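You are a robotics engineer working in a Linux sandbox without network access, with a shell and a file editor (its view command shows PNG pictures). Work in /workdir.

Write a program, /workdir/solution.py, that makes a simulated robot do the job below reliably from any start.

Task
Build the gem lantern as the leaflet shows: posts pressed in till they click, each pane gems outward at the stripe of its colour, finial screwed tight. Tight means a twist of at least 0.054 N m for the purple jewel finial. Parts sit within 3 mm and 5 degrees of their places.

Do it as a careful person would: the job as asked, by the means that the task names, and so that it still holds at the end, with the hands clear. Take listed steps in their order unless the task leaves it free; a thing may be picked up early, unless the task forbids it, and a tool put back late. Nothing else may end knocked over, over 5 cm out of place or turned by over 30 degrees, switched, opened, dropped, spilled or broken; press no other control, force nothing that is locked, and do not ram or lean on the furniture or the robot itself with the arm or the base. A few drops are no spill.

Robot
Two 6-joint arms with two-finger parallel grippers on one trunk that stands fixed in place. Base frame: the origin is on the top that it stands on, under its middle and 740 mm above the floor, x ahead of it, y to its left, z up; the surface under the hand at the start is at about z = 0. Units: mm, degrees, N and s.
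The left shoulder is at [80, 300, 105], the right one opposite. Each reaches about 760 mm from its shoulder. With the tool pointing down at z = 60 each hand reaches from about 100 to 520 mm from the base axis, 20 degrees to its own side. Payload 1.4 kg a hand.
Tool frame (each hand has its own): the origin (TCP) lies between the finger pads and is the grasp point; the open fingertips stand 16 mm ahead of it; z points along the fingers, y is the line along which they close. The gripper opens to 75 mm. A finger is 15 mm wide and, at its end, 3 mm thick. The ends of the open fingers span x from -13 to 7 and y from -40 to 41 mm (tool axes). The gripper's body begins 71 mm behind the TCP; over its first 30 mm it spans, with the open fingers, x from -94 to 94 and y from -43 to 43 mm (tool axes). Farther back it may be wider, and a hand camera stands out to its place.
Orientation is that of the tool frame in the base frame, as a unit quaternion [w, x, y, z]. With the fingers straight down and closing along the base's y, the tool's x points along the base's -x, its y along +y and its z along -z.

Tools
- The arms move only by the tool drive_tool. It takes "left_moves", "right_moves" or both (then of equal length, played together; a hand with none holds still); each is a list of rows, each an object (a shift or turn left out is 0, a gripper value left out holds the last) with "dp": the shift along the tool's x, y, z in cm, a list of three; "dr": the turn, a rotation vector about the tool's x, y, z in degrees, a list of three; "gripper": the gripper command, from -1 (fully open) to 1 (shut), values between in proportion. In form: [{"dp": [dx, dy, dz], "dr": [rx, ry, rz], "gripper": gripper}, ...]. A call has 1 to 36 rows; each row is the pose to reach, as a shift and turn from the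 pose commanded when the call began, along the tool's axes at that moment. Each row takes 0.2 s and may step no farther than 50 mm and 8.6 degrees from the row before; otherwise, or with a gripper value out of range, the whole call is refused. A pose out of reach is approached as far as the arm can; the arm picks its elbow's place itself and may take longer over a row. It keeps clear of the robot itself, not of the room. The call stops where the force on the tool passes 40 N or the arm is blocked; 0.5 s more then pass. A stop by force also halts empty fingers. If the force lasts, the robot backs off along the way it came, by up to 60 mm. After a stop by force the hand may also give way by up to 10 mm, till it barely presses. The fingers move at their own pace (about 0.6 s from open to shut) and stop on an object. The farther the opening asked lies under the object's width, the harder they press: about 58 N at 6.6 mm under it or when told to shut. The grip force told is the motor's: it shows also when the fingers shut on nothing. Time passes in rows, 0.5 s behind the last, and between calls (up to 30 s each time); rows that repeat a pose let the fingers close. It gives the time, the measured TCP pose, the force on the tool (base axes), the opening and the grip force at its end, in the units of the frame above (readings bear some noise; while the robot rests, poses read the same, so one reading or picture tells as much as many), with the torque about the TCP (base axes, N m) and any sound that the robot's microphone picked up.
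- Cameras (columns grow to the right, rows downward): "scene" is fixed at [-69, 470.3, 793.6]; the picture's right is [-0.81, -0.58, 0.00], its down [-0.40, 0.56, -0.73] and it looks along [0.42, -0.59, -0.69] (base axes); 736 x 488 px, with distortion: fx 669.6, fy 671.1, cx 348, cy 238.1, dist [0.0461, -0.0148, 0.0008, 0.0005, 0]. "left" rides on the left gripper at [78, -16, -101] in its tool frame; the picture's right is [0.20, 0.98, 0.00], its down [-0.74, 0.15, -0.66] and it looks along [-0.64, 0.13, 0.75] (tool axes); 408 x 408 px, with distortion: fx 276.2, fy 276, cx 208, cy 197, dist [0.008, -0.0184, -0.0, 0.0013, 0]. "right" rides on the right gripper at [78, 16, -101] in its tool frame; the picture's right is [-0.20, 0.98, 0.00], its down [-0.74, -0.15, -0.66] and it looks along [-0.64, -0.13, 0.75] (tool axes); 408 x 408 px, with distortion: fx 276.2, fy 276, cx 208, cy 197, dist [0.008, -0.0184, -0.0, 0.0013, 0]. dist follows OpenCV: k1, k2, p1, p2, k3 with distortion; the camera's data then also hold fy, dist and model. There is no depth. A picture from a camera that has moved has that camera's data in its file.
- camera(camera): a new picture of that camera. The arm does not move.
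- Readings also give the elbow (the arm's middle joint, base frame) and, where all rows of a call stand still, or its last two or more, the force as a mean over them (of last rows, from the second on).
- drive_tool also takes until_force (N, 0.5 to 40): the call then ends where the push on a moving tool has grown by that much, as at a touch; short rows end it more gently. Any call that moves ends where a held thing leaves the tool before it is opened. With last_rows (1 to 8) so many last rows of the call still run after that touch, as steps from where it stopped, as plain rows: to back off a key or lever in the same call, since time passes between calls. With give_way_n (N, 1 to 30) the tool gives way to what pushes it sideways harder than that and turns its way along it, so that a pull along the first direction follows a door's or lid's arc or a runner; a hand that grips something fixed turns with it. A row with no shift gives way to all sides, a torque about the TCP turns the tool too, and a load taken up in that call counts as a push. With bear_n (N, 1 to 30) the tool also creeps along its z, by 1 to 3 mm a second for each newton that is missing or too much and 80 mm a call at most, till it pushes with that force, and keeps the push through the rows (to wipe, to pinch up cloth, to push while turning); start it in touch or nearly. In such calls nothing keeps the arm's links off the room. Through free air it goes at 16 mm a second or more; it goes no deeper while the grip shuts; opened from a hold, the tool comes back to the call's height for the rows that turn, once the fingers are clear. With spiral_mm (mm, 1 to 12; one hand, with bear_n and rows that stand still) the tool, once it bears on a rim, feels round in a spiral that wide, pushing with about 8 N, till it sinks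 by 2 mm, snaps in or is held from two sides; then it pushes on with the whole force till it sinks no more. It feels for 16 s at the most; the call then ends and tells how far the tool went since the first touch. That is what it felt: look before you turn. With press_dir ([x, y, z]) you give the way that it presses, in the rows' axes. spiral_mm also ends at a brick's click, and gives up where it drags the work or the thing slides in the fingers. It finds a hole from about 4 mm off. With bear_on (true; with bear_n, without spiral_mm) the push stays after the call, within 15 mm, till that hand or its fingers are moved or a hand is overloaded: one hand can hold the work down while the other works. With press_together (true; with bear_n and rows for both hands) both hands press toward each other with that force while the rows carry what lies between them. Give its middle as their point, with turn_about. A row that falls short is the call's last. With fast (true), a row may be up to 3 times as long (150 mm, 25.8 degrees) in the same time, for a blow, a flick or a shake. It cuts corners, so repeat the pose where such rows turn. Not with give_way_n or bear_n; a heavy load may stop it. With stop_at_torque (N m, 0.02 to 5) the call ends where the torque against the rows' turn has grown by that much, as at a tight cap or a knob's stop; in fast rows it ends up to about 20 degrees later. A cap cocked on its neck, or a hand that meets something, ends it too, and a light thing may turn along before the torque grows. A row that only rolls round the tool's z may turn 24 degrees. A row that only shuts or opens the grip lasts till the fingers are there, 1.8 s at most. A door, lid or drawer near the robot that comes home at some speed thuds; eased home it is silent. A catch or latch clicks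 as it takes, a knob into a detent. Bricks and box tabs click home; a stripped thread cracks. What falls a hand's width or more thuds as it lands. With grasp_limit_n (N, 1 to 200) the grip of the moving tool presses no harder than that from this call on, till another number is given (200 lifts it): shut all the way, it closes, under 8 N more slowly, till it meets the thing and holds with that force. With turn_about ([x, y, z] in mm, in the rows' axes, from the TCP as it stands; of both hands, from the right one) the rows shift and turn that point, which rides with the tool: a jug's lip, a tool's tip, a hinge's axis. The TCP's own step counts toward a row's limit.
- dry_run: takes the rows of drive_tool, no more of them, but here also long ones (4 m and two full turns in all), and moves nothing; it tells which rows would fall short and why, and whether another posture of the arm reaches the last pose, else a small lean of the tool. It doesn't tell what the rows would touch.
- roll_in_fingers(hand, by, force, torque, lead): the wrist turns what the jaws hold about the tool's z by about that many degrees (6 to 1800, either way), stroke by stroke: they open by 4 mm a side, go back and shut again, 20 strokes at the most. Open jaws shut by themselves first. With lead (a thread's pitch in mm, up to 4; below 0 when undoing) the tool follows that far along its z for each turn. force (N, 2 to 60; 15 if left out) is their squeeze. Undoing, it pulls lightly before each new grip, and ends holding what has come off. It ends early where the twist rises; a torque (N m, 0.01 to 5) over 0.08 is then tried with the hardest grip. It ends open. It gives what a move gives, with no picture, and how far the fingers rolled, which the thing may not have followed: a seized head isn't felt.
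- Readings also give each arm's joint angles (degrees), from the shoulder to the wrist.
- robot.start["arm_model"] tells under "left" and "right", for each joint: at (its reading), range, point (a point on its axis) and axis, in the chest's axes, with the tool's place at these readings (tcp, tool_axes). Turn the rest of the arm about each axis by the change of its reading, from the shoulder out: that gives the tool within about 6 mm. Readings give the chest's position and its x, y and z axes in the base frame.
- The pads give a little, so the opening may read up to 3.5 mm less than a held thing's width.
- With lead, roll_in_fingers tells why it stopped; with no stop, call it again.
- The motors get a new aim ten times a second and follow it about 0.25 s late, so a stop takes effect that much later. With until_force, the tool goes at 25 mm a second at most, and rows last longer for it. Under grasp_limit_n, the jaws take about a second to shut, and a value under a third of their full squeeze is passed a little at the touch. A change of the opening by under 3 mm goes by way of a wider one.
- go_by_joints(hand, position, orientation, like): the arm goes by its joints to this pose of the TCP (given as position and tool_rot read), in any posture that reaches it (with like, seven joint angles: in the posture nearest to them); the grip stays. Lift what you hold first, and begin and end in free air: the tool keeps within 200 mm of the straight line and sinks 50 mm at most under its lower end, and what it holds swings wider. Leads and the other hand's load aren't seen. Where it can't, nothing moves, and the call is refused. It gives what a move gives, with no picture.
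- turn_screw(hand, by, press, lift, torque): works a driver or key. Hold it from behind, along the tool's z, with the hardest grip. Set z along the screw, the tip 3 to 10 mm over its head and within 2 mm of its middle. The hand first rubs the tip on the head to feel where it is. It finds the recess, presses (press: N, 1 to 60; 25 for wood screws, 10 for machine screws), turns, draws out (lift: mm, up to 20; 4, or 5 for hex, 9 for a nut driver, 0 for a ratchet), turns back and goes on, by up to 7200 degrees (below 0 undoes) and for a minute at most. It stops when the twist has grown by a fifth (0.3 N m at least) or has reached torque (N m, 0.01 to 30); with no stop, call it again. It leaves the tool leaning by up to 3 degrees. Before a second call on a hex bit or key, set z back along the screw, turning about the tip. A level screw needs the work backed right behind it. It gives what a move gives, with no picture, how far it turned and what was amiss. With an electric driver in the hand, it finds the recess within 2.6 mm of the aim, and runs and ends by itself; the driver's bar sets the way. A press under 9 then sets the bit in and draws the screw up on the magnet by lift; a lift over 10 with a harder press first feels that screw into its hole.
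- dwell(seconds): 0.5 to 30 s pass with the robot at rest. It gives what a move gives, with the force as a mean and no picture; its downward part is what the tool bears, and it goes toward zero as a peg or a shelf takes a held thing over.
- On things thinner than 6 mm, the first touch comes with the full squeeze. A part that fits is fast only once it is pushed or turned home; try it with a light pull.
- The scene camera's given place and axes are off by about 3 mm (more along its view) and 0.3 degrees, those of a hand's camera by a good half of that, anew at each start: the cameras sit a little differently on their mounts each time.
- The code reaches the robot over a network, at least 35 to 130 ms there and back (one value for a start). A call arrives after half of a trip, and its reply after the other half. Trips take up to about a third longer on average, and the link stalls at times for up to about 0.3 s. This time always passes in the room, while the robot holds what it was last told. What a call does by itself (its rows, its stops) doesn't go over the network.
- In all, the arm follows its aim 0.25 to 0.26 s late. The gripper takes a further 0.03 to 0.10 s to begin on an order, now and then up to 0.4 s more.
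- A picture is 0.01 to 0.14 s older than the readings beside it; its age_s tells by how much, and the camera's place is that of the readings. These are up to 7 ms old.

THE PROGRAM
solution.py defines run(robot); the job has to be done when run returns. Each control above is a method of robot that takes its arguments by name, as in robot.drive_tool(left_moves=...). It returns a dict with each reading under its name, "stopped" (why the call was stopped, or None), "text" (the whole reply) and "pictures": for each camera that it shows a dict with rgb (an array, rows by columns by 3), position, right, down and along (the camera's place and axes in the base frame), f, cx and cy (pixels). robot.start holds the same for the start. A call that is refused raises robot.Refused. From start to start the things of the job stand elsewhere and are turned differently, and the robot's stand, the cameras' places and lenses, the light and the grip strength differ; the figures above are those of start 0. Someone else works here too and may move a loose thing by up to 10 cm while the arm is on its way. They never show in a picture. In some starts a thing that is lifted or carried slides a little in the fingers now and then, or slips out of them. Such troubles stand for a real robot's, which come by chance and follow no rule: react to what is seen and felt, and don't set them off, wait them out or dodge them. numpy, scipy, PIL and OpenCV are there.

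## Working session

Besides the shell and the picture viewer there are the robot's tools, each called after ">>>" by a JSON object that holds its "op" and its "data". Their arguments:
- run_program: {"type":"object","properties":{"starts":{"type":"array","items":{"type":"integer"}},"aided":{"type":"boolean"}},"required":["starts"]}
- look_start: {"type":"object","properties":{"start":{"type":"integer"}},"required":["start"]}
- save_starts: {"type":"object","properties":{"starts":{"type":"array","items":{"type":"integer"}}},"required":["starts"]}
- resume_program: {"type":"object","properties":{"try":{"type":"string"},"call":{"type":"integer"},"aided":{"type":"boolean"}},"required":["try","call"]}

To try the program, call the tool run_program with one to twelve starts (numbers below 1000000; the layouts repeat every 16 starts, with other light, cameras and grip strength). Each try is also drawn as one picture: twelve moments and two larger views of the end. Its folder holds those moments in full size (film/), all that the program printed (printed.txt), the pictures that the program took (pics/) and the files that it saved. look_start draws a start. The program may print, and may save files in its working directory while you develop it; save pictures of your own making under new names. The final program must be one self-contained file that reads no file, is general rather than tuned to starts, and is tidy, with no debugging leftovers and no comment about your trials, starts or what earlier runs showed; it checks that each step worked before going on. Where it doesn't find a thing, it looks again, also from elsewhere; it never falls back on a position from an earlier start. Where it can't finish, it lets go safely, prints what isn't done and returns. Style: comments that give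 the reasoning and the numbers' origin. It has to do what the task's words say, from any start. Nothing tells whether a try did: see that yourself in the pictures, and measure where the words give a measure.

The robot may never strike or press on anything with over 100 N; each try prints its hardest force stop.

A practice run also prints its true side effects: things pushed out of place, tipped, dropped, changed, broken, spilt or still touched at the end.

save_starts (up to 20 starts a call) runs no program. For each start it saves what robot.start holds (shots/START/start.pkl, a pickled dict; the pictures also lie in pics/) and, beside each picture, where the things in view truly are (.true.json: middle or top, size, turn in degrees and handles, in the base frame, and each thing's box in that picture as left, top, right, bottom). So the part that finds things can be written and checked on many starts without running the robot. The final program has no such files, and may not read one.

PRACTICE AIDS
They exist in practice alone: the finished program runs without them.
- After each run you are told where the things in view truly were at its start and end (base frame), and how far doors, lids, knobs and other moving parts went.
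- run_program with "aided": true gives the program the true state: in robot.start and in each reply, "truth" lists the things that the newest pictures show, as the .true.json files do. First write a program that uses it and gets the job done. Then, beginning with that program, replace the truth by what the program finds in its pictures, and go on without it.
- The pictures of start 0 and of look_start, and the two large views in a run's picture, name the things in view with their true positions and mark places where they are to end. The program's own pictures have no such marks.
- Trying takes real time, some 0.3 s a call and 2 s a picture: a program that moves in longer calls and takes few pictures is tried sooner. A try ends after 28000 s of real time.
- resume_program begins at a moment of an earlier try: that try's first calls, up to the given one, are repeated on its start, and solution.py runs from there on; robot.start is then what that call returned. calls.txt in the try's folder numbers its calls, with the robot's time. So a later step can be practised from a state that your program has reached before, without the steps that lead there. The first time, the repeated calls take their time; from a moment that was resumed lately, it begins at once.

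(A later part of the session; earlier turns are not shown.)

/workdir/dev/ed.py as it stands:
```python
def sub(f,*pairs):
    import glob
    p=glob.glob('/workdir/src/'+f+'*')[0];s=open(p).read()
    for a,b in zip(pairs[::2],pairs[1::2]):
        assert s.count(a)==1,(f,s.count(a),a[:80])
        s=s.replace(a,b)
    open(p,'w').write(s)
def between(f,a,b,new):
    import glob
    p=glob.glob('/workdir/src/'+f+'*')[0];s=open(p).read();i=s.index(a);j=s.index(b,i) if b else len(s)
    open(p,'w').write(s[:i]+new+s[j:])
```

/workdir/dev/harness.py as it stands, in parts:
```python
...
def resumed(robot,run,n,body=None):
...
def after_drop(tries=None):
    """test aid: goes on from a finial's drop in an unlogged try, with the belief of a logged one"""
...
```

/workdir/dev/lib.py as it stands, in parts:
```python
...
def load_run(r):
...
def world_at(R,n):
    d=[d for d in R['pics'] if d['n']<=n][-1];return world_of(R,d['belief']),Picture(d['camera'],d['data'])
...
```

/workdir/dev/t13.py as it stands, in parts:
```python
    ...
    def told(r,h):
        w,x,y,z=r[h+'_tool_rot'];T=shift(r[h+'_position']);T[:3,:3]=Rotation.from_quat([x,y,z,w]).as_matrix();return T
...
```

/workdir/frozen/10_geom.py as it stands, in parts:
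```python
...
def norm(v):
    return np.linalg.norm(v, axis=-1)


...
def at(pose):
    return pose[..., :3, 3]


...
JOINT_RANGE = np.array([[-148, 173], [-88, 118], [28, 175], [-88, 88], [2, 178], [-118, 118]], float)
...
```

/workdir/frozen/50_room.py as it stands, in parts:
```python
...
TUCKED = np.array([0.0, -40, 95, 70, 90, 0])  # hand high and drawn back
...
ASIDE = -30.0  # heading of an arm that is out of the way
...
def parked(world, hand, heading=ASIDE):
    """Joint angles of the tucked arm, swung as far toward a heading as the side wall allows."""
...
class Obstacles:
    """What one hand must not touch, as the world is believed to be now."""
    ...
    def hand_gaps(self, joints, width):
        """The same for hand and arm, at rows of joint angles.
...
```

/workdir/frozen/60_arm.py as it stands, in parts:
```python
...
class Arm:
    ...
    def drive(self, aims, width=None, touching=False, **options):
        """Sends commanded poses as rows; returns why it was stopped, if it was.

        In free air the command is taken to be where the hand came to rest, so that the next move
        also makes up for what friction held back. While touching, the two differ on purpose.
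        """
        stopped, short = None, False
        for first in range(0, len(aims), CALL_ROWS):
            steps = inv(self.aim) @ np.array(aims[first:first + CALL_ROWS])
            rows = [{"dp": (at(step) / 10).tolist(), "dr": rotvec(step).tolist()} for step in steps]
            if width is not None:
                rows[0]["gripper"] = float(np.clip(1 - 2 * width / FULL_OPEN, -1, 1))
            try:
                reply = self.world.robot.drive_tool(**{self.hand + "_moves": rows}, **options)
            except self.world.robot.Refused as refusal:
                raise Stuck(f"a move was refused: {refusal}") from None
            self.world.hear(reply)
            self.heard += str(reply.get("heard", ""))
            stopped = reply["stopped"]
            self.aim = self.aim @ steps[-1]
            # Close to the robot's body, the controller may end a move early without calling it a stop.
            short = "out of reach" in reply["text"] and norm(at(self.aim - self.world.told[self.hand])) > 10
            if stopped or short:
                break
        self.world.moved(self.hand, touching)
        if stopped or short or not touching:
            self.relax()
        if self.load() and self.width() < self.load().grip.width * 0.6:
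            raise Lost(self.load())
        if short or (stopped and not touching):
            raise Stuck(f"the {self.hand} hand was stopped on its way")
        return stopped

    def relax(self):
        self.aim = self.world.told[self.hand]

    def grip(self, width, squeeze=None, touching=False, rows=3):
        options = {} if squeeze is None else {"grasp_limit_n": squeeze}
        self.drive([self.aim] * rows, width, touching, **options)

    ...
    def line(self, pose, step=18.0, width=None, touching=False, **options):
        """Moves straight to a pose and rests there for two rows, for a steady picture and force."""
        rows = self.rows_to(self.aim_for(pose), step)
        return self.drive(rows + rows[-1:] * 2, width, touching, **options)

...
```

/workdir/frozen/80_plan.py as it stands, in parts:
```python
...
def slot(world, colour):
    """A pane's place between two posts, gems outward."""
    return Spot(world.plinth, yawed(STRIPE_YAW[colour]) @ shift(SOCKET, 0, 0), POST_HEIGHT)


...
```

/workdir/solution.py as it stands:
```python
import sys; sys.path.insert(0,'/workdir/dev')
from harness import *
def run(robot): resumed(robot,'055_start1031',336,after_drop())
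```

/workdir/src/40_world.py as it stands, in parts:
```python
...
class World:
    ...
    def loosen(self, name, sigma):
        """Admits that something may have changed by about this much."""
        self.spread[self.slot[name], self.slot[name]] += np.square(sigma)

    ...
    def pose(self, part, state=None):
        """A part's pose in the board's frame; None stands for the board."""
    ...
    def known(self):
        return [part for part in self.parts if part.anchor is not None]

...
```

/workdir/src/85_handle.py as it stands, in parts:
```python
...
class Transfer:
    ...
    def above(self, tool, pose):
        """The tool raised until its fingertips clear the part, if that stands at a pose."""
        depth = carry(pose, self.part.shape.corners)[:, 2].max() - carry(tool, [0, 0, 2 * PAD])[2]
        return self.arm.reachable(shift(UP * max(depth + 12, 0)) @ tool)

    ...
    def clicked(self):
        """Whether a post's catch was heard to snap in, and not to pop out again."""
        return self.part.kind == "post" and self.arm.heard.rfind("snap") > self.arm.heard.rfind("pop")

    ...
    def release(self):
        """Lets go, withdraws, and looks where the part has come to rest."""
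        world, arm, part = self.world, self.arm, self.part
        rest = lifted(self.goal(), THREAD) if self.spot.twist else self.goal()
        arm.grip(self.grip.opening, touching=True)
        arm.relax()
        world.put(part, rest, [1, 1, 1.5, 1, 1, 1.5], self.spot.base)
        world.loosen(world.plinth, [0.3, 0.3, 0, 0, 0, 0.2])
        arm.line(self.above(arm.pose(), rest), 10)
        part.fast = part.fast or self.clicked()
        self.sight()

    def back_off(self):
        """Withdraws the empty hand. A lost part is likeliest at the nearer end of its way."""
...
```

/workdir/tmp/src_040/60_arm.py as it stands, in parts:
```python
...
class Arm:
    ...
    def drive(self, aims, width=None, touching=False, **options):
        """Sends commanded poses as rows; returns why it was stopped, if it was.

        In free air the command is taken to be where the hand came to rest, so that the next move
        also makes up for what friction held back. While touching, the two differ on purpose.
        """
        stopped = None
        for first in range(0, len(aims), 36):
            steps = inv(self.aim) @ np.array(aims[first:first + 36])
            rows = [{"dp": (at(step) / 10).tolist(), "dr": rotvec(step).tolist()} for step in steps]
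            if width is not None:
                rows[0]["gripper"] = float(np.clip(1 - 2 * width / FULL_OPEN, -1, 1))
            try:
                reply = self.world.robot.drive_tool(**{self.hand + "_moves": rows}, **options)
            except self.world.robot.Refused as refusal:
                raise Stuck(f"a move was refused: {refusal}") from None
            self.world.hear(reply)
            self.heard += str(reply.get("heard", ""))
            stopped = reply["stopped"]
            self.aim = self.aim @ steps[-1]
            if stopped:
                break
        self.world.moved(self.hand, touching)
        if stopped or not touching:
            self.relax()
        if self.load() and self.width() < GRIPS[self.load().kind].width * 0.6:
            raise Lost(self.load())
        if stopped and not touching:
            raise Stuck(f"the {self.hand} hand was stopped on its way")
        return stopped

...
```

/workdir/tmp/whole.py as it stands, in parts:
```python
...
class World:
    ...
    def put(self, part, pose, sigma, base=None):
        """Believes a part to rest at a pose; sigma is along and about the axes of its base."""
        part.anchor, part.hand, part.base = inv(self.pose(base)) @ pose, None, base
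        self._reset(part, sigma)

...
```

```bash
cd /workdir && cp tmp/solution_054.py solution.py; grep -v "^       board\|^       plinth\|^       roof\|^PLAN .* pane" runs/057_start1031/out.txt | cut -c1-330 | head -130
```

```text
! TEXT torque: [0.02, 0.01, 0.0] | right_width: 24.8 | right_gripper_force: 17.2 | right_joint angles: [25.8, -8.5, 0.0, 89.1, 80.1, 106.4, 39.0] | right_elbow: [42.9, -306.4, 366.1] | right joints allow a turn about the tool's z of: [80.0, -170.0] | chest position: [-0.0, 0.1, 105.1] | chest axes: [[1.0, 0.0, 0.0], [0.0, 1.0, 0
337 R grip 3  t633 [ 303.4 -205.8  226.3] F [0.7 0.8 1.2] tz -0.02 w 42.0 g0  
   TRUE purple jewel finial [-114.   41.   13.] 84.0 90
338 PIC scene check_loose_parts>check_plinth>look
   TRUE purple jewel finial [-112.   57.   13.] -96.0 90
339 R check_loose_parts>find>confirm>close_ups>look_at>follow 10  t663 [ 205.6 -215.9  279.1] F [ 0.6 -0.3  1.2] tz 0.06 w 74.9 g0  
340 PIC right check_loose_parts>find>confirm>close_ups>look_at>look
       finial 0.36 [ -0.9   1.4 179. ] r[ -0.2   0.1 179.7] sd[2. 2. 2. 2. 2. 5.] dcam [0. 0. 0.] 
       finial 0.35 [ -0.9   1.4 179. ] r[ -0.2   0.1 179.7] sd[2.3 2.3 2.3 2.3 2.3 5.1] dcam [0. 0. 0.] 
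       finial 0.35 [ -0.9   1.4 179. ] r[ -0.2   0.1 179.7] sd[6.3 6.3 2.5 2.8 2.8 9.4] dcam [0. 0. 0.] 
341 R check_loose_parts>find>sightings>sightings_in>sweep>park>travel>follow 14  t667 [ 220.5 -395.3  322.4] F [ 0.  -0.1 -0.5] tz -0.03 w 74.9 g0  
342 PIC scene check_loose_parts>find>sightings>sightings_in>sweep
     fits finial [-117.8   60.    25. ] [(21.7, 0.85, 77), (21.6, 0.87, 90), (21.0, 0.97, 87)]
343 R check_loose_parts>find>examine>close_ups>look_at>follow 29  t674 [ 151.1 -155.1  104.8] F [-0.4  0.9  0.6] tz -0.03 w 74.9 g0  
344 PIC right check_loose_parts>find>examine>close_ups>look_at>look
     fits finial [-118.    58.5   22.8] [(52.2, 0.92, 90), (51.6, 0.96, 90), (49.7, 0.95, 90)]
345 R check_loose_parts>find>examine>close_ups>look_at>follow 22  t681 [ 182.7 -124.2  114.6] F [-0.1 -1.6 -0.3] tz 0.02 w 74.9 g0  
346 PIC right check_loose_parts>find>examine>close_ups>look_at>look
EXAMINED finial True [-100.7   68.4   18.1] r[ -48.5  -27.7 -149.2] [-96.1  55.1  14.3] r[-56.9   6.6 170.3]
CK 346
PLAN finial [('left', 3.9, 70)]
347 R park>travel>follow 31  t689 [ 224.4 -393.9  323.6] F [0.2 0.4 0.6] tz -0.04 w 74.9 g0  
348 L pick>travel>follow 36  t697 [ 178.3 -165.7   79.7] F [ 0.4  3.6 -0.6] tz 0.02 w 42.4 g0  
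349 L pick>travel>follow 4  t698 [ 178.5 -161.5   62.2] F [ 0.1  3.3 -0.2] tz 0.02 w 42.4 g0  
350 PIC left pick>sight>misses>look
       finial 0.85 [-95.7  55.5  14.2] r[-57.    6.  170.8] sd[0.2 0.2 0.6 0.6 0.6 0.4] dcam [-0. -0.  0.] 
       finial 0.85 [-95.8  55.5  14. ] r[-57.    6.  170.8] sd[0.2 0.2 0.6 0.7 0.6 0.4] dcam [-0. -0.  0.] 
       finial 0.85 [-95.8  55.5  14. ] r[-57.    6.  170.7] sd[0.2 0.2 0.6 0.7 0.6 0.4] dcam [-0.  0.  0.] 
351 L pick>line 3  t700 [ 180.2 -159.9   62.4] F [-0.1  0.3 -0.4] tz 0.00 w 42.4 g0  
352 L pick>line 7 until_force=12 t702 [ 179.8 -160.8   41.4] F [ 0.6 -0.2  0.6] tz -0.02 w 42.4 g0  left hand out of reach, approached as far as the arm can: row 4 (row 4: the arm would meet the robot's body; short by 4.0 mm and 0.0 degrees)
353 PIC left pick>sight>misses>look
       finial 0.87 [-95.7  55.6  14. ] r[-57.    6.  170.7] sd[0.1 0.2 0.4 0.4 0.4 0.3] dcam [0.1 0.1 0.2] 
       finial 0.87 [-95.7  55.6  13.7] r[-57.    5.9 170.6] sd[0.2 0.2 0.5 0.6 0.5 0.4] dcam [0. 0. 0.] 
       finial 0.85 [-95.7  55.6  13.5] r[-57.    5.9 170.5] sd[0.2 0.2 0.6 0.6 0.5 0.4] dcam [0. 0. 0.] 
354 L pick>settle>line 3  t703 [ 179.8 -160.7   41.3] F [0.2 0.3 0.8] tz -0.01 w 42.4 g0  
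355 L pick>settle>line 3  t704 [ 179.8 -160.7   41.3] F [0.3 0.7 0.6] tz -0.02 w 42.4 g0  left hand out of reach, approached as far as the arm can: row 1 (row 1: the arm would meet the robot's body; short by 8.0 mm and 0.0 degrees)
356 L pick>settle>line 3  t704 [ 179.8 -160.7   41.3] F [-0.5 -0.7 -0.5] tz 0.03 w 42.4 g0  left hand out of reach, approached as far as the arm can: row 1 (row 1: the arm would meet the robot's body; short by 8.0 mm and 0.0 degrees)
357 L pick>settle>line 3  t705 [ 179.8 -160.7   41.2] F [ 0.  -0.8  0. ] tz 0.00 w 42.4 g0  left hand out of reach, approached as far as the arm can: row 1 (row 1: the arm would meet the robot's body; short by 8.0 mm and 0.0 degrees)
358 L pick>grip 6 grasp_limit_n=20 t708 [ 180.2 -161.    40.3] F [-0.2 -1.1  1.2] tz 0.00 w 24.0 g17  
359 L lift>bring 10  t711 [ 180.1 -160.9   65.7] F [-0.4  0.3 -1.3] tz -0.04 w 24.0 g17  
   TRUE purple jewel finial [-112.   58.   37.] -97.0 90
360 L seat_finial>hover>travel>follow 29  t720 [ 303.  -191.9  247.9] F [-1.   0.8 -0.1] tz 0.00 w 24.0 g16  
   TRUE purple jewel finial [ -3.  -2. 224.] -22.0 1
361 PIC left seat_finial>hover>watch>look
       finial 0.94 [ -0.8   0.5 207.2] r[ -0.1  -0.5 -89.8] sd[0.3 0.2 0.5 0.4 0.4 0.4] dcam [ 0.  0. -0.] own [ 0.6 -0.4  0.2 -0.4  0.4  0.4]
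       finial 0.94 [ -0.8   0.6 207.1] r[ -0.1  -0.5 -89.7] sd[0.4 0.2 0.7 0.5 0.5 0.5] dcam [ 0. -0. -0.] own [ 0.8 -0.4  0.2 -0.6  0.4  0.4]
       finial 0.93 [ -0.8   0.6 207.2] r[ -0.2  -0.6 -89.8] sd[0.3 0.2 0.6 0.4 0.5 0.4] dcam [ 0.1  0.2 -0.1] own [ 0.3 -0.4 -0.2 -0.5  0.6  0.6]
       finial 0.94 [ -0.8   0.4 207.1] r[ -0.2  -0.5 -89.8] sd[0.3 0.2 0.6 0.4 0.4 0.4] dcam [-0.  -0.2  0.1] own [ 0.9 -0.4  0.6 -0.5  0.3  0.5]
       finial 0.28 [ -0.7  -3.1 203.1] r[  0.4  -0.1 -90. ] sd[1.  0.3 1.3 0.5 1.7 0.7] dcam [0. 0. 0.] own [3.4 0.  4.9 0.  0.  0. ]
       finial 0.27 [ -0.7  -4.8 200.6] r[  0.4  -0.1 -90. ] sd[1.3 0.3 1.3 0.5 1.7 0.7] dcam [0. 0. 0.] own [5.2 0.  7.4 0.  0.  0. ]
       finial 0.28 [ -0.7  -6.5 198.2] r[  0.4  -0.1 -90. ] sd[1.6 0.3 1.3 0.5 1.7 0.7] dcam [0. 0. 0.] own [6.9 0.  9.8 0.  0.  0. ]
362 PIC scene seat_finial>hover>look
       finial 0.62 [ -1.4  -0.8 208. ] r[ -0.1  -0.4 -89.9] sd[0.3 0.2 0.4 0.4 0.4 0.4] dcam [-0.4  0.5 -0.3] own [ 0.3 -0.3  0.7 -0.4  0.5  0.4]
363 L seat_finial>hover>travel>follow 14  t724 [ 287.2 -197.2  237.1] F [-0.   1.8 -0.9] tz 0.00 w 24.0 g17  
   TRUE purple jewel finial [  2.   3. 214.] 39.0 1
364 PIC left seat_finial>hover>watch>look
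       finial 0.93 [  1.    3.8 198.1] r[  0.7   0.6 -29. ] sd[0.3 0.2 0.4 0.4 0.3 0.4] dcam [ 0. -0.  0.] own [ 0.5 -0.4  0.6 -0.6  0.4  0.5]
       finial 0.93 [  0.7   4.  198.1] r[  0.5   0.6 -29. ] sd[0.4 0.2 0.6 0.4 0.5 0.4] dcam [0. 0. 0.] own [ 0.7 -0.5  0.2 -0.7  0.2  0.5]
       finial 0.91 [  1.3   3.7 198.3] r[  1.2   0.2 -29. ] sd[0.3 0.2 0.5 0.4 0.4 0.4] dcam [ 0. -0.  0.] own [ 0.  -0.3  1.1 -0.6  1.   0.5]
       finial 0.91 [  0.6   4.1 198. ] r[  0.3   0.8 -28.9] sd[0.3 0.2 0.5 0.4 0.4 0.4] dcam [-0.  0. -0.] own [ 0.9 -0.4 -0.1 -0.7 -0.   0.5]
       finial 0.36 [  4.2   1.9 193.3] r[  0.8   0.6 -29.1] sd[0.8 0.2 1.3 0.4 1.6 0.4] dcam [0. 0. 0.] own [ 3.7 -0.3  5.6 -0.4  0.5  0.4]
       finial 0.32 [  5.7   1.  190.9] r[  0.8   0.6 -29.1] sd[1.2 0.2 1.3 0.4 1.6 0.4] dcam [0. 0. 0.] own [ 5.4 -0.3  8.1 -0.4  0.5  0.4]
       finial 0.19 [  7.1   0.1 188.4] r[  0.8   0.6 -29.1] sd[1.5 0.2 1.3 0.4 1.6 0.4] dcam [0. 0. 0.] own [ 7.2 -0.3 10.6 -0.4  0.5  0.4]
365 PIC scene seat_finial>hover>look
366 L seat_finial>approach>line 4  t726 [ 285.5 -200.5  233.6] F [-0.5  3.  -1.3] tz -0.02 w 23.9 g17  
   TRUE purple jewel finial [  0.   0. 210.] 39.0 0
367 PIC left seat_finial>approach>watch>look
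       finial 0.91 [ -0.8   0.3 194.7] r[  0.3   0.3 -29.2] sd[0.3 0.2 0.5 0.3 0.3 0.3] dcam [ 0. -0.  0.] own [ 0.6 -0.4  0.6 -0.7  0.3  0.5]
       finial 0.88 [ -1.2   0.5 194.6] r[  0.1   0.4 -29.2] sd[0.4 0.2 0.6 0.4 0.5 0.4] dcam [0. 0. 0.] own [ 0.9 -0.5  0.2 -0.8  0.1  0.5]
       finial 0.91 [ -0.5   0.1 194.8] r[  0.9  -0.  -29.2] sd[0.3 0.2 0.5 0.3 0.4 0.3] dcam [ 0. -0.  0.] own [ 0.1 -0.4  1.1 -0.7  0.9  0.5]
       finial 0.93 [ -1.5   0.6 194.5] r[ -0.2   0.7 -29.2] sd[0.3 0.2 0.5 0.3 0.4 0.3] dcam [-0.  0. -0.] own [ 1.3 -0.5 -0.3 -0.7 -0.4  0.4]
       finial 0.31 [  2.2  -1.6 189.8] r[  0.4   0.4 -29.3] sd[0.8 0.2 1.3 0.4 1.5 0.4] dcam [0. 0. 0.] own [ 4.  -0.4  5.6 -0.6  0.4  0.5]
       finial 0.28 [  3.7  -2.5 187.3] r[  0.4   0.4 -29.3] sd[1.2 0.2 1.3 0.4 1.5 0.4] dcam [0. 0. 0.] own [ 5.7 -0.4  8.  -0.6  0.4  0.5]
       finial 0.23 [  5.2  -3.4 184.9] r[  0.4   0.4 -29.3] sd[1.5 0.2 1.3 0.4 1.5 0.4] dcam [0. 0. 0.] own [ 7.4 -0.4 10.5 -0.6  0.4  0.5]
368 L seat_finial>approach>align>settle>line 3  t727 [ 286.6 -200.2  228.5] F [ 0.4 -2.4  0.8] tz -0.01 w 23.9 g17  
   TRUE purple jewel finial [ -1.  -1. 205.] 38.0 0
369 L seat_finial>approach>align>settle>line 3  t729 [ 286.3 -200.2  228.5] F [ 0.3 -1.9  0.1] tz 0.01 w 23.9 g17  
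370 L seat_finial>approach>align>settle>line 3  t730 [ 286.3 -200.5  229.7] F [ 0.5 -2.4  0.3] tz 0.01 w 23.9 g16  
371 L seat_finial>approach>align>settle>line 3  t731 [ 287.1 -199.6  231.5] F [ 0.1 -0.1 -0.4] tz -0.02 w 23.9 g16  
   TRUE purple jewel finial [  0.   0. 208.] 39.0 0
372 L seat_finial>lower>line 6  t733 [ 286.6 -199.1  225.7] F [ 0.2 -1.7  0.7] tz 0.05 w 23.9 g16  
   TRUE purple jewel finial [ -1.   1. 202.] 39.0 1
     strain at 7.0: 0.4 slack 0.0 [-0.6  1.   7.2]
373 L seat_finial>bring 25  t738 [ 304.7 -188.9  223.6] F [-1.2  0.3  2.5] tz 0.03 w 23.9 g16  
374 L seat_finial>on_stud>bring 6  t740 [ 307.4 -188.9  224.8] F [-1.9  0.5  0.9] tz -0.01 w 23.9 g16  
   TRUE purple jewel finial [  1.   1. 201.] -21.0 0
375 PIC left seat_finial>on_stud>watch>look
       finial 0.90 [ -0.4   1.6 185.4] r[  0.8  -0.5 -89.2] sd[0.3 0.2 0.5 0.3 0.3 0.3] dcam [ 0.  0. -0.] own [ 0.5 -0.5  0.6 -0.9  0.4  0.4]
       finial 0.91 [ -0.4   1.6 185.4] r[  0.7  -0.6 -89. ] sd[0.4 0.2 0.6 0.4 0.5 0.4] dcam [ 0. -0.  0.] own [ 0.4 -0.6  0.7 -1.1  0.4  0.4]
       finial 0.90 [ -0.4   1.1 185.5] r[  0.8  -1.2 -89.1] sd[0.3 0.2 0.5 0.3 0.5 0.3] dcam [ 0. -0.  0.] own [-0.  -0.5  1.3 -0.9  1.   0.4]
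       finial 0.88 [ -0.5   2.3 185.2] r[  0.8  -0.  -89.2] sd[0.3 0.2 0.5 0.3 0.5 0.3] dcam [ 0.  0. -0.] own [ 1.1 -0.6 -0.1 -0.9 -0.1  0.4]
       finial 0.37 [ -0.5  -1.8 180.4] r[  0.7  -0.5 -89.4] sd[0.8 0.2 1.3 0.3 1.5 0.3] dcam [0. 0. 0.] own [ 4.  -0.4  5.6 -0.7  0.3  0.5]
       finial 0.34 [ -0.5  -3.5 177.9] r[  0.7  -0.5 -89.4] sd[1.2 0.2 1.3 0.3 1.5 0.3] dcam [0. 0. 0.] own [ 5.8 -0.4  8.  -0.7  0.3  0.5]
       finial 0.22 [ -0.6  -5.2 175.5] r[  0.7  -0.5 -89.4] sd[1.5 0.2 1.3 0.3 1.5 0.3] dcam [0. 0. 0.] own [ 7.5 -0.4 10.5 -0.7  0.3  0.5]
376 L seat_finial>on_stud>bring 4  t742 [ 304.  -188.7  224.9] F [ 2.1 -3.5  2.2] tz -0.02 w 23.9 g16  
377 PIC left seat_finial>on_stud>watch>look
       finial 0.90 [ -0.5   2.  185.4] r[  0.2   0.1 -88.2] sd[0.3 0.2 0.5 0.3 0.4 0.3] dcam [ 0. -0.  0.] own [ 0.4 -0.6  0.6 -1.1  0.5  0.3]
       finial 0.89 [ -0.5   2.3 185.3] r[  0.1  -0.1 -88.1] sd[0.4 0.2 0.6 0.4 0.6 0.4] dcam [ 0. -0.  0.] own [ 0.5 -0.7  0.5 -1.2  0.7  0.4]
       finial 0.87 [ -0.4   1.5 185.5] r[  0.2  -0.6 -88.2] sd[0.3 0.2 0.5 0.3 0.5 0.3] dcam [ 0. -0.  0.] own [-0.1 -0.5  1.2 -1.1  1.3  0.3]
       finial 0.85 [ -0.6   2.7 185.2] r[  0.2   0.7 -88.3] sd[0.3 0.2 0.5 0.3 0.5 0.3] dcam [ 0.  0. -0.] own [ 1.1 -0.6 -0.2 -1.   0.   0.3]
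       finial 0.34 [ -0.5  -1.5 180.5] r[  0.1   0.3 -88.4] sd[0.8 0.2 1.3 0.3 1.5 0.3] dcam [0. 0. 0.] own [ 4.  -0.5  5.5 -0.9  0.4  0.4]
       finial 0.26 [ -0.5  -3.3 178. ] r[  0.1   0.3 -88.4] sd[1.2 0.2 1.3 0.3 1.5 0.3] dcam [0. 0. 0.] own [ 5.7 -0.5  8.  -0.9  0.4  0.4]
       finial 0.14 [ -0.5  -5.  175.6] r[  0.1   0.3 -88.4] sd[1.5 0.2 1.3 0.3 1.5 0.3] dcam [0. 0. 0.] own [ 7.5 -0.5 10.4 -0.9  0.4  0.4]
378 L seat_finial>on_stud>bring 6  t744 [ 305.8 -188.1  223.4] F [-0.3 -1.3  3.7] tz 0.01 w 23.9 g16  
     ON_STUD True
379 L release>grip 3  t746 [ 305.2 -188.7  224.7] F [-1.4  1.4 -0.5] tz -0.01 w 42.0 g0  left hand out of reach, approached as far as the arm can: row 1 (row 1: the arm can't take that pose from this posture; short by 0.0 mm and 5.0 degrees)
! The left hand was stopped on its way
380 PIC scene check_loose_parts>check_plinth>look
       finial 0.75 [  1.4   2.2 186.4] r[  0.1  -0.3 -88.7] sd[0.3 0.2 0.5 0.3 0.3 0.3] dcam [-0.1  0.  -0. ] own [ 0.4 -0.6  0.7 -1.   0.5  0.4]
       finial 0.75 [  1.6   1.9 186. ] r[  0.   -0.4 -89.2] sd[1.1 1.1 1.1 1.2 1.2 1.2] dcam [-0.  0. -0.] own [ 0.  -0.2  1.2 -0.5  0.6  0.8]
       finial 0.88 [  3.3   0.8 188.3] r[ -4.1  -0.4 -87.7] sd[3.3 3.4 1.5 1.7 1.9 3.4] dcam [0. 0. 0.] own [-3.2  0.1  1.3 -3.4  0.4  4.2]
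CK 380
PLAN finial [('right', 1.7, 25)]
381 L park>travel>follow 28  t753 [218.5 403.6 303.2] F [ 0.4 -0.6 -0.3] tz 0.00 w 42.0 g0  
! The right hand can't reach [-70. 609. 326.]
382 PIC scene check_loose_parts>check_plinth>look
CK 382
PLAN finial [('left', 4.8, 60)]
383 L pick>travel>follow 8  t758 [233.6 415.2 331.6] F [-0.1 -0.4 -1.8] tz -0.02 w 42.0 g0  
384 PIC left pick>sight>misses>look
       finial 0.00 [-68.9 614.7 297.3] r[27.6  4.3 18.2] sd[3.3 3.4 1.5 1.7 1.9 3.4] dcam [0. 0. 0.] own [-3.   0.   1.4 -3.4  0.4  4.2]
       finial 0.00 [-68.9 614.7 297.3] r[27.6  4.3 18.2] sd[3.5 3.6 1.9 2.1 2.2 3.6] dcam [0. 0. 0.] own [-3.   0.   1.4 -3.4  0.4  4.2]
       finial 0.00 [-68.9 614.7 297.3] r[27.6  4.3 18.2] sd[6.8 6.9 2.1 2.6 2.8 8.7] dcam [0. 0. 0.] own [-3.   0.   1.4 -3.4  0.4  4.2]
385 L back_off>grip 3  t760 [233.6 415.2 331.7] F [-0.  -0.3 -1.3] tz 0.02 w 42.0 g0  
386 L back_off>line 3  t761 [233.6 415.2 331.7] F [-0.4  0.  -1.2] tz 0.01 w 42.0 g0  
! Lost the finial; looking for it
387 PIC scene check_loose_parts>check_plinth>look
! The left hand finds no clear way
388 PIC scene check_loose_parts>check_plinth>look
! The left hand finds no clear way
```

```bash
cd /workdir/dev && cat > t91.py <<'E'
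from lib import *
R=load_run('057_start1031')
for n,name,kw,r in R['log']:
    if name!='camera' and n>=358: print(n,np.delete(r['left_joint angles'],2),[l for l in r['text'].split('\n') if 'left joints allow' in l or 'reach' in l])
print(JOINT_RANGE.tolist(),TUCKED)
w,p=world_at(R,388)
print(w.joints['left'],parked(w,'left',ASIDE))
ob=Obstacles(w,'left');g=ob.hand_gaps(np.array([w.joints['left'],parked(w,'left',ASIDE)]),42);print(g)
print([(q.name,at(w.pose(q))) for q in w.known()]);print({k:w.state[w.slot['left',k]] for k in w.PRIORS})
E
python3 t91.py; cat ../src/50_room.py; sed -n 60,140p ../src/10_geom.py
```

```text
358 [  86.7   41.8   72.    62.6  108.5 -101.9] ["left joints allow a turn about the tool's z of: [10.0, -230.0]"]
359 [  86.7   41.1   67.5   68.   108.5 -101.9] ["left joints allow a turn about the tool's z of: [10.0, -230.0]"]
360 [ 54.9  17.5  85.    7.5  56.1 -14.4] ["left joints allow a turn about the tool's z of: [100.0, -130.0]"]
363 [ 75.9  20.5  81.5  12.1 131.8  19.7] ["left joints allow a turn about the tool's z of: [140.0, -100.0]"]
366 [ 76.3  21.2  81.5  11.4 132.1  19.3] ["left joints allow a turn about the tool's z of: [140.0, -100.0]"]
368 [ 76.1  21.1  82.8  10.1 131.5  19. ] ["left joints allow a turn about the tool's z of: [140.0, -100.0]"]
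369 [ 76.1  21.   82.8  10.1 131.5  19. ] ["left joints allow a turn about the tool's z of: [140.0, -100.0]"]
370 [ 76.2  20.9  83.    9.7 131.7  18.5] ["left joints allow a turn about the tool's z of: [140.0, -100.0]"]
371 [ 76.1  21.   82.3  10.5 132.   18.7] ["left joints allow a turn about the tool's z of: [140.0, -100.0]"]
372 [ 76.1  21.   83.2  10.2 131.8  19. ] ["left joints allow a turn about the tool's z of: [140.0, -100.0]"]
373 [ 54.7  17.3  90.7   2.   56.4 -13.5] ["left joints allow a turn about the tool's z of: [100.0, -130.0]"]
374 [ 54.2  17.8  89.6   2.9  55.5 -13.7] ["left joints allow a turn about the tool's z of: [100.0, -130.0]"]
376 [ 54.7  16.8  91.6   0.8  56.6 -13.2] ["left joints allow a turn about the tool's z of: [100.0, -130.0]"]
378 [ 54.5  17.3  90.7   2.1  56.2 -13.7] ["left joints allow a turn about the tool's z of: [100.0, -130.0]"]
379 [ 54.5  17.3  90.5   2.1  56.1 -13.7] ["left hand out of reach, approached as far as the arm can: row 1 (row 1: the arm can't take that pose from this posture; short by 0.0 mm and 5.0 degrees)", "left joints allow a turn about the tool's z of: [100.0, -130.0]"]
381 [-37.2 -42.7 101.3  66.8  84.3  -4.4] ["left joints allow a turn about the tool's z of: [130.0, -150.0]"]
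383 [-43.2 -23.5  78.2  84.2  72.6 -21.1] ["left joints allow a turn about the tool's z of: [100.0, -160.0]"]
385 [-43.2 -23.5  78.2  84.2  72.6 -21.1] ["left joints allow a turn about the tool's z of: [100.0, -160.0]"]
386 [-43.2 -23.5  78.2  84.2  72.6 -21.1] ["left joints allow a turn about the tool's z of: [100.0, -160.0]"]
[[-148.0, 173.0], [-88.0, 118.0], [28.0, 175.0], [-88.0, 88.0], [2.0, 178.0], [-118.0, 118.0]] [  0. -40.  95.  70.  90.   0.]
[-43.2  -23.39  78.08  84.28  72.53 -21.13] [-30. -40.  95.  70.  90.   0.]
[[ 40.    40.    40.    40.    40.    40.    40.    40.    40.    40.    40.    40.    40.    40.    40.    40.    40.    40.    40.    40.    40.    40.    40.
   40.    40.    40.    40.    40.    40.    40.    40.    40.    40.    40.    40.    40.    40.    40.   -13.13  40.    40.    40.    40.    40.    40.    40.
   40.   557.13 817.15 233.19 140.2 ]
 [ 40.    40.    40.    40.    40.    40.    40.    40.    40.    40.    40.    40.    40.    40.    40.    40.    40.    40.    40.    40.    40.    40.    40.
   40.    40.    40.    40.    40.    40.    40.    40.    40.    40.    40.    40.    40.    40.    40.   -23.61  40.    40.    40.    40.    40.    40.    40.
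   40.   444.09 714.13 275.04 199.94]]
[('plinth', array([ 0.31,  0.02, 33.  ])), ('candle', array([ 0.39, -0.37, 25.74])), ('post 1', array([ 45.33, -45.41,  33.77])), ('post 2', array([-45.07, -45.07,  34.23])), ('post 3', array([45.26, 44.97, 33.97])), ('post 4', array([-45.23,  45.29,  34.2 ])), ('blue pane', array([45.47,  0.07, 33.78])), ('yellow pane', array([ 0.42, 45.91, 33.78])), ('red pane', array([-44.7 ,   0.04,  33.12])), ('green pane', array([  0.31, -45.46,  33.42])), ('roof', array([  0.07,   0.35, 125.84])), ('leaflet', array([268.72,  61.31,   0.  ])), ('stand', array([-309.38,  205.09,    0.  ]))]
{'foot': array([12.3 ,  0.05, -2.33,  0.35, -0.71, -0.03]), 'offset': array([-0.01,  0.05,  0.34,  2.54,  0.47,  2.17]), 'sag': array([ 0.  ,  0.36,  0.05,  0.6 , -0.33,  0.  ]), 'play': array([0., 0., 0., 0., 0., 0.]), 'mount': array([-0.19,  0.68, -0.44, -0.08, -0.03, -0.09])}
# ---------------------------------------------------------------- keeping clear

FULL_OPEN = 75.0
TUCKED = np.array([0.0, -40, 95, 70, 90, 0])  # hand high and drawn back
LOOKOUT = np.array([25.0, -10, 95, 85, 90, 0])  # hand 200 mm high, its camera on the table's middle
ASIDE = -30.0  # heading of an arm that is out of the way
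PAD = 8.0  # the pads bear this far ahead of the TCP, halfway to the fingertips


def hold(point, yaw, pitch):
    """Tool poses with the pads at a point: yawed, and leaning forward from straight down."""
    return shift(point) @ yawed(yaw) @ about(1, 180.0 - np.asarray(pitch)) @ shift(0, 0, -PAD)


def parked(world, hand, heading=ASIDE):
    """Joint angles of the tucked arm, swung as far toward a heading as the side wall allows."""
    for angle in np.linspace(heading, 0, 7):
        joints = np.r_[angle, TUCKED[1:]]
        if min(at(frame)[1] for frame in world.links(hand, joints)) > WALL_Y + 115:
            break
    return joints


def hand_balls(hand, width):
    """The gripper, wrist and camera as rows of x, y, z and radius in the tool's frame."""
    corners = finger_corners(1)[1::4]
    balls = []
    for z in (16, 10, 3, -5, -14, -23, -32, -42, -52, -62, -71):
        back, thick = (np.interp(-z, -corners[:, 2], corners[:, k]) for k in (0, 1))
        xs = np.linspace(back, 7, int((7 - back) / 9) + 2)
        outline = [(x, thick) for x in xs] + [(x, y) for x in (back, 7) for y in (0, thick / 2)]
        balls += [(x, side * (width / 2 + y), z, 0) for x, y in outline for side in (-1, 1)]
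    # The body's rear edge gets 6 mm extra: it swings that far when a held part sits 3 degrees askew.
    balls += [(x, y, -80, 14 + 6 * (x < -80)) for x in np.linspace(-84, -3, 5) for y in (-32, -11, 11, 32)]
    balls += [(-44, 0, z, r) for z, r in ((-110, 40), (-140, 34), (-170, 40))]
    balls += [(x, -SIDE[hand] * (x + 44) / 8, -112, 8) for x in range(-10, 75, 12)]
    balls += [(86, -SIDE[hand] * 18, -111, 21)]
    return np.array(balls, float)


def outline_balls(shape):
    """A held part as points along its edges."""
    points = np.vstack([shape.corners, shape.point[::4]])
    points = np.unique(points.round(), axis=0)
    points = points[np.unique((points / 5).round(), axis=0, return_index=True)[1]]
    return np.c_[points, np.zeros(len(points))]


POST_BOX = block((-9, 9), (-9, 9), (0, POST_HEIGHT), "black")
ARM_BASE = lathe(8, [(48, -105), (48, 40)], "robot")
KEEP_OUT = lathe(16, [(90, -105), (90, -10), (48, 40)], "robot")  # the controller's margin round it
# By dry_run, the controller also keeps the hands 27 mm from this box in each arm's mounting plate.
PLATE_BOX, PLATE_MARGIN = ([58, 205, 0], [70, 395, 33]), 27.0
# Household things stand beyond the board's left end; the arms stay above them.
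ROOM = [block((-170, 380), (430, 680), (0, 110), "room"),
        block((-900, 900), (WALL_Y - 500, WALL_Y), (0, 1500), "room"),
        block((WALL_X, WALL_X + 500), (-900, 1500), (0, 1500), "room")]
FOREARM_BALLS = np.array([[0, 0, 0, 50.0], [-55, 0, 14, 45], [0, 0, FOREARM / 2, 40]])
WRIST_BALLS = np.array([[0, 0, 0, 45.0], [-35, 0, WRIST_LINK, 42],
                        *([-72, y, WRIST_LINK + z, 16] for y in (-20, 20) for z in (-20, 20))])


class Obstacles:
    """What one hand must not touch, as the world is believed to be now."""

    def __init__(self, world, hand, ignore=(), other_parked=False):
        self.world, self.hand = world, hand
        solids = [(solid, np.eye(4)) for solid in BOARD.solids + ROOM]
        solids += [(ARM_BASE, world.links(side)[0]) for side in HANDS]
        for part in world.known():
            if part not in ignore and (part.base or part).hand != hand:
                own = {"post": [POST_BOX], "plinth": PLINTH.solids[:1]}.get(part.kind, part.shape.solids)
                solids += [(solid, world.pose(part)) for solid in own]
        for part in world.parts:
            if part.hint:  # a lost part may have come to rest anywhere round there, also on top of things
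                corners = carry(world.place(part.hint), part.shape.corners)
                spans = np.c_[corners.min(0) - 50, corners.max(0) + [50, 50, 20]]
                solids.append((block(*spans, "room"), np.eye(4)))
        frames = world.links(OTHER[hand], parked(world, OTHER[hand]) if other_parked else None)
        for shape, pose in [*zip(LINK_MASKS[1:], frames[1:]), (WRIST_MASK, frames[-1]),
                            (PALM_MASK, frames[-1]), (PALM_MASK, frames[-1] @ shift(0, 0, 65))]:
            solids += [(solid, pose) for solid in shape.solids]
        self.solids = []
        for solid, pose in solids:
            corners = carry(pose, solid.corners)
            self.solids.append((solid.planes @ inv(pose), corners.min(0), corners.max(0)))

    def gaps(self, poses, balls, enough=40.0):
        """How far some balls are (up to `enough`): a row for each pose, a column for each thing."""
        points, radii = carry(poses, balls[:, :3]), balls[:, 3]
        low, high = (points - radii[:, None]).min(1), (points + radii[:, None]).max(1)
        gaps = np.full((len(self.solids), len(poses)), enough)
        for gap, (planes, box_low, box_high) in zip(gaps, self.solids):
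            gap[:] = np.maximum(box_low - high, low - box_high).max(1)
            near = gap < enough
            if near.any():
                distance = (points[near] @ planes[:, :3].T + planes[:, 3]).max(2) - radii
                gap[near] = np.maximum(gap[near], distance.min(1))
        return np.minimum(np.c_[gaps.T, low[:, 2]], enough)

    def hand_gaps(self, joints, width):
        """The same for hand and arm, at rows of joint angles.

        The hand's gaps to the robot itself are added. They count threefold, being known much better.
        """
        frames = self.world.links(self.hand, joints)
        balls = hand_balls(self.hand, width)
        gaps = np.min([self.gaps(frames[-1], balls), self.gaps(frames[3], WRIST_BALLS),
                       self.gaps(frames[2], FOREARM_BALLS)], 0)
        balls = balls[balls[:, 2] > -120]
        foot, upper_arm, forearm = (carry(inv(frame) @ frames[-1], balls[:, :3]) for frame in frames[:3])
        as_read = carry(forward(self.hand, joints), balls[:, :3])
        as_read[..., 1] = np.abs(as_read[..., 1])
        own = [(foot @ KEEP_OUT.planes[:, :3].T + KEEP_OUT.planes[:, 3]).max(2),
               norm(as_read - np.clip(as_read, *PLATE_BOX)) - PLATE_MARGIN]
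        for local, length, girth in ((upper_arm, UPPER_ARM, 38), (forearm, FOREARM - 60, 40)):
            local[..., 2] -= np.clip(local[..., 2], 0, length)
            own.append(norm(local) - girth)
        return np.c_[gaps, 3 * (own - balls[:, 3]).min(2).T]


def at(pose):
    return pose[..., :3, 3]


def carry(pose, points):
    """Points (rows) of a pose's frame in its parent's frame; also for a stack of poses."""
    turned = np.asarray(points, float) @ np.swapaxes(pose[..., :3, :3], -1, -2)
    return turned + (at(pose) if pose.ndim == 2 else at(pose)[..., None, :])


def tilt_of(pose):
    return np.degrees(np.arccos(np.clip(pose[..., 2, 2], -1, 1)))


def yaw_of(pose):
    return np.degrees(np.arctan2(pose[1, 0] - pose[0, 1], pose[0, 0] + pose[1, 1]))


def wrap(angle, period=360.0):
    return (angle + period / 2) % period - period / 2


def pivot(point, rotation):
    return shift(point) @ rotation @ shift(-np.asarray(point))


# Link lengths, as they follow from the points and axes in robot.start["arm_model"].
ARM_FOOT = np.array([60.0, 300.0, 105.0])
SHOULDER_OUT, UPPER_ARM, FOREARM, FOREARM_BEND, WRIST_LINK = 20.0, 264.0, 252.24, 13.76, 74.0
WRIST_TO_TCP = np.array([44.0, 0.0, 166.5])
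# The elbow stays 14 degrees short of straight, where forces reckoned from the motors grow without bound.
JOINT_RANGE = np.array([[-148, 173], [-88, 118], [28, 175], [-88, 88], [2, 178], [-118, 118]], float)


def link_frames(hand, joints):
    """Frames at the foot, shoulder, elbow, the wrist's three joints and the TCP."""
    q = np.moveaxis(np.asarray(joints, float), -1, 0)
    mirror = -SIDE[hand]
    steps = [shift(ARM_FOOT * [1, SIDE[hand], 1]) @ about(2, mirror * q[0]),
             shift(SHOULDER_OUT, 0, 0) @ about(1, q[1]),
             shift(0, 0, UPPER_ARM) @ about(1, q[2] - FOREARM_BEND),
             shift(0, 0, FOREARM) @ about(1, q[3] + FOREARM_BEND),
             shift(0, 0, WRIST_LINK) @ about(0, mirror * (q[4] - 90)),
             about(2, mirror * q[5]),
             shift(WRIST_TO_TCP)]
    return list(itertools.accumulate(steps, np.matmul))


def forward(hand, joints):
    return link_frames(hand, joints)[-1]


def inverse(hand, tool):
    """Joint angles (elbow up) for a tool pose or a stack of them; NaN beyond the arm's length."""
    mirror = -SIDE[hand]
    wrist = at(tool) - tool[..., :3, :3] @ WRIST_TO_TCP - ARM_FOOT * [1, SIDE[hand], 1]
    heading = np.degrees(np.arctan2(wrist[..., 1], wrist[..., 0]))
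    local = yawed(-heading) @ tool
    swing = np.degrees(np.arcsin(np.clip(-local[..., 1, 2], -1, 1)))
    roll = np.degrees(np.arctan2(local[..., 1, 0], local[..., 1, 1]))
    pitch = np.arctan2(local[..., 0, 2], local[..., 2, 2]) % (2 * np.pi)
    out = norm(wrist[..., :2]) - SHOULDER_OUT - WRIST_LINK * np.sin(pitch)
    rise = wrist[..., 2] - WRIST_LINK * np.cos(pitch)
    with np.errstate(invalid="ignore"):
        bend = np.arccos((out**2 + rise**2 - UPPER_ARM**2 - FOREARM**2) / (2 * UPPER_ARM * FOREARM))
    shoulder = np.degrees(np.arctan2(out, rise)
                          - np.arctan2(FOREARM * np.sin(bend), UPPER_ARM + FOREARM * np.cos(bend)))
    elbow = np.degrees(bend) + FOREARM_BEND
    return np.stack([mirror * heading, shoulder, elbow, np.degrees(pitch) - shoulder - elbow,
                     90 + mirror * swing, mirror * roll], -1)


def joint_room(joints):
    """Degrees left to the nearest joint end; negative where the pose can't be reached.

    Those of a stretching elbow count a quarter, as they add little to the reach.
    """
    room = np.minimum((joints - JOINT_RANGE[:, 0]) * [1, 1, 0.25, 1, 1, 1], JOINT_RANGE[:, 1] - joints)
    return np.nan_to_num(room.min(-1), nan=-99.0)
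```

```bash
cd /workdir/dev && cat > e81.py <<'E'
from ed import *
sub('60','''        stopped, short = None, False
''','''        stopped = None
''','''            short = "out of reach" in reply["text"] and norm(at(self.aim - self.world.told[self.hand])) > 10
            if stopped or short:
                break
''','''            short = norm(at(self.aim) - at(self.world.told[self.hand])) > 10
            if short and not touching and "out of reach" in reply["text"]:
                stopped = "out of reach"
            if stopped:
                break
''','''        if stopped or short or not touching:
''','''        if stopped or not touching:
''','''        if short or (stopped and not touching):
''','''        if stopped and not touching:
''')
sub('85','''        arm.grip(self.grip.opening, touching=True)
        arm.relax()
        world.put(part, rest, [1, 1, 1.5, 1, 1, 1.5], self.spot.base)
        world.loosen(world.plinth, [0.3, 0.3, 0, 0, 0, 0.2])
        arm.line(self.above(arm.pose(), rest), 10)
        part.fast = part.fast or self.clicked()
''','''        world.put(part, rest, [1, 1, 1.5, 1, 1, 1.5], self.spot.base)
        world.loosen(world.plinth, [0.3, 0.3, 0, 0, 0, 0.2])
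        part.fast = part.fast or self.clicked()
        arm.grip(self.grip.opening, touching=True)
        arm.relax()
        arm.line(self.above(arm.pose(), rest), 10)
''')
E
python3 e81.py && cd .. && dev/use.sh && sed -n 70,100p src/60_arm.py && cat > solution.py <<E
import sys; sys.path.insert(0,'/workdir/dev')
from harness import *
def run(robot): resumed(robot,'055_start1031',336,after_drop())
E
```

```text
        """Sends commanded poses as rows; returns why it was stopped, if it was.

        In free air the command is taken to be where the hand came to rest, so that the next move
        also makes up for what friction held back. While touching, the two differ on purpose.
        """
        stopped = None
        for first in range(0, len(aims), CALL_ROWS):
            steps = inv(self.aim) @ np.array(aims[first:first + CALL_ROWS])
            rows = [{"dp": (at(step) / 10).tolist(), "dr": rotvec(step).tolist()} for step in steps]
            if width is not None:
                rows[0]["gripper"] = float(np.clip(1 - 2 * width / FULL_OPEN, -1, 1))
            try:
                reply = self.world.robot.drive_tool(**{self.hand + "_moves": rows}, **options)
            except self.world.robot.Refused as refusal:
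                raise Stuck(f"a move was refused: {refusal}") from None
            self.world.hear(reply)
            self.heard += str(reply.get("heard", ""))
            stopped = reply["stopped"]
            self.aim = self.aim @ steps[-1]
            # Close to the robot's body, the controller may end a move early without calling it a stop.
            short = norm(at(self.aim) - at(self.world.told[self.hand])) > 10
            if short and not touching and "out of reach" in reply["text"]:
                stopped = "out of reach"
            if stopped:
                break
        self.world.moved(self.hand, touching)
        if stopped or not touching:
            self.relax()
        if self.load() and self.width() < self.load().grip.width * 0.6:
            raise Lost(self.load())
        if stopped and not touching:
```

>>> {"op": "resume_program", "data": {"try": "054_start1031", "call": 339, "aided": true}}

```text
start 1031: the program ran to its end; ended at 2979 s after 870 calls; force stops 0; side effects: lantern finial on the floor; picture: runs/058_start1031/film.png
truly, at the start (base frame, mm): battery candle middle [252.0, -677.0, 29.0], turned 60.0 degrees; blue gem pane middle [403.0, 105.0, 58.0], turned -90.0 degrees; yellow gem pane middle [403.0, -15.0, 58.0], turned -90.0 degrees; green gem pane middle [403.0, -395.0, 58.0], turned -90.0 degrees; red gem pane middle [403.0, -515.0, 58.0], turned -90.0 degrees; black lantern roof middle [196.0, -509.0, 38.0], turned -156.0 degrees; grooved corner post middle [260.0, 110.0, 70.0], turned -90.0 degrees; grooved corner post middle [260.0, 60.0, 70.0], turned -90.0 degrees; grooved corner post middle [260.0, 10.0, 70.0], turned -90.0 degrees; grooved corner post middle [260.0, -40.0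, 70.0], turned -90.0 degrees; purple jewel finial middle [311.0, -569.0, 25.0], turned 45.0 degrees; white washing basket middle [415.0, 340.0, 30.0], turned -90.0 degrees; pink t-shirt middle [314.0, 335.0, 36.0], its own corners (two of the hem, then the upper outer ends) [[307.0, 399.0, 5.0], [294.0, 367.0, 6.0], [333.0, 257.0, 5.0], [282.0, 413.0, 6.0]], the middle of its top edge [346.0, 394.0, 37.0], 20% lying open; black lantern plinth middle [310.0, -205.0, 21.0], turned -90.0 degrees; lantern project board middle [345.0, -205.0, 16.0], turned -90.0 degrees; yellow t-shirt middle [558.0, 335.0, 36.0], its own corners (two of the hem, then the upper outer ends) [[551.0, 399.0, 5.0], [538.0, 367.0, 6.0], [577.0, 257.0, 5.0], [526.0, 413.0, 6.0]], the middle of its top edge [590.0, 394.0, 37.0], 20% lying open
truly, at the end (base frame, mm): red gem pane middle [264.0, -205.0, 82.0], turned -90.0 degrees; black lantern roof middle [309.0, -205.0, 156.0], turned 0.0 degrees; grooved corner post middle [265.0, -160.0, 77.0], turned -180.0 degrees; grooved corner post middle [355.0, -160.0, 77.0], turned 180.0 degrees; grooved corner post middle [265.0, -250.0, 77.0], turned 180.0 degrees; pink t-shirt middle [314.0, 335.0, 36.0], its own corners (two of the hem, then the upper outer ends) [[307.0, 399.0, 5.0], [294.0, 367.0, 6.0], [333.0, 257.0, 5.0], [282.0, 413.0, 6.0]], the middle of its top edge [346.0, 394.0, 37.0], 20% lying open; white washing basket middle [415.0, 340.0, 30.0], turned -90.0 degrees; black lantern plinth middle [310.0, -205.0, 21.0], turned -90.0 degrees; lantern project board middle [345.0, -205.0, 16.0], turned -90.0 degrees; yellow t-shirt middle [558.0, 335.0, 36.0], its own corners (two of the hem, then the upper outer ends) [[551.0,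 399.0, 5.0], [538.0, 367.0, 6.0], [577.0, 257.0, 5.0], [526.0, 413.0, 6.0]], the middle of its top edge [590.0, 394.0, 37.0], 20% lying open
336 TEXT  367.2] | right hand out of reach, approached as far as the arm can: row 6 (row 6: joint 4 at its end (1 is at the shoulder); short by 4.0 mm and 0.0 degrees) | right joints allow a turn about the tool's z of: [80.0, -30.0] | chest position: [-0.0, 0.1, 105.1] | chest axes: [[1.0, 0.0, 0.0], [0.0, 1.0, 0.0], [0.0, 0.0, 1.0]] | heard: thud None 41.9
548 The finial is nowhere to be seen
769 The finial is nowhere to be seen
986 The finial is nowhere to be seen
1205 The finial is nowhere to be seen
1205 Gave up: the finial is nowhere to be seen
1206 Not done: finial
calls 1206 real 1295 cpu 102
```

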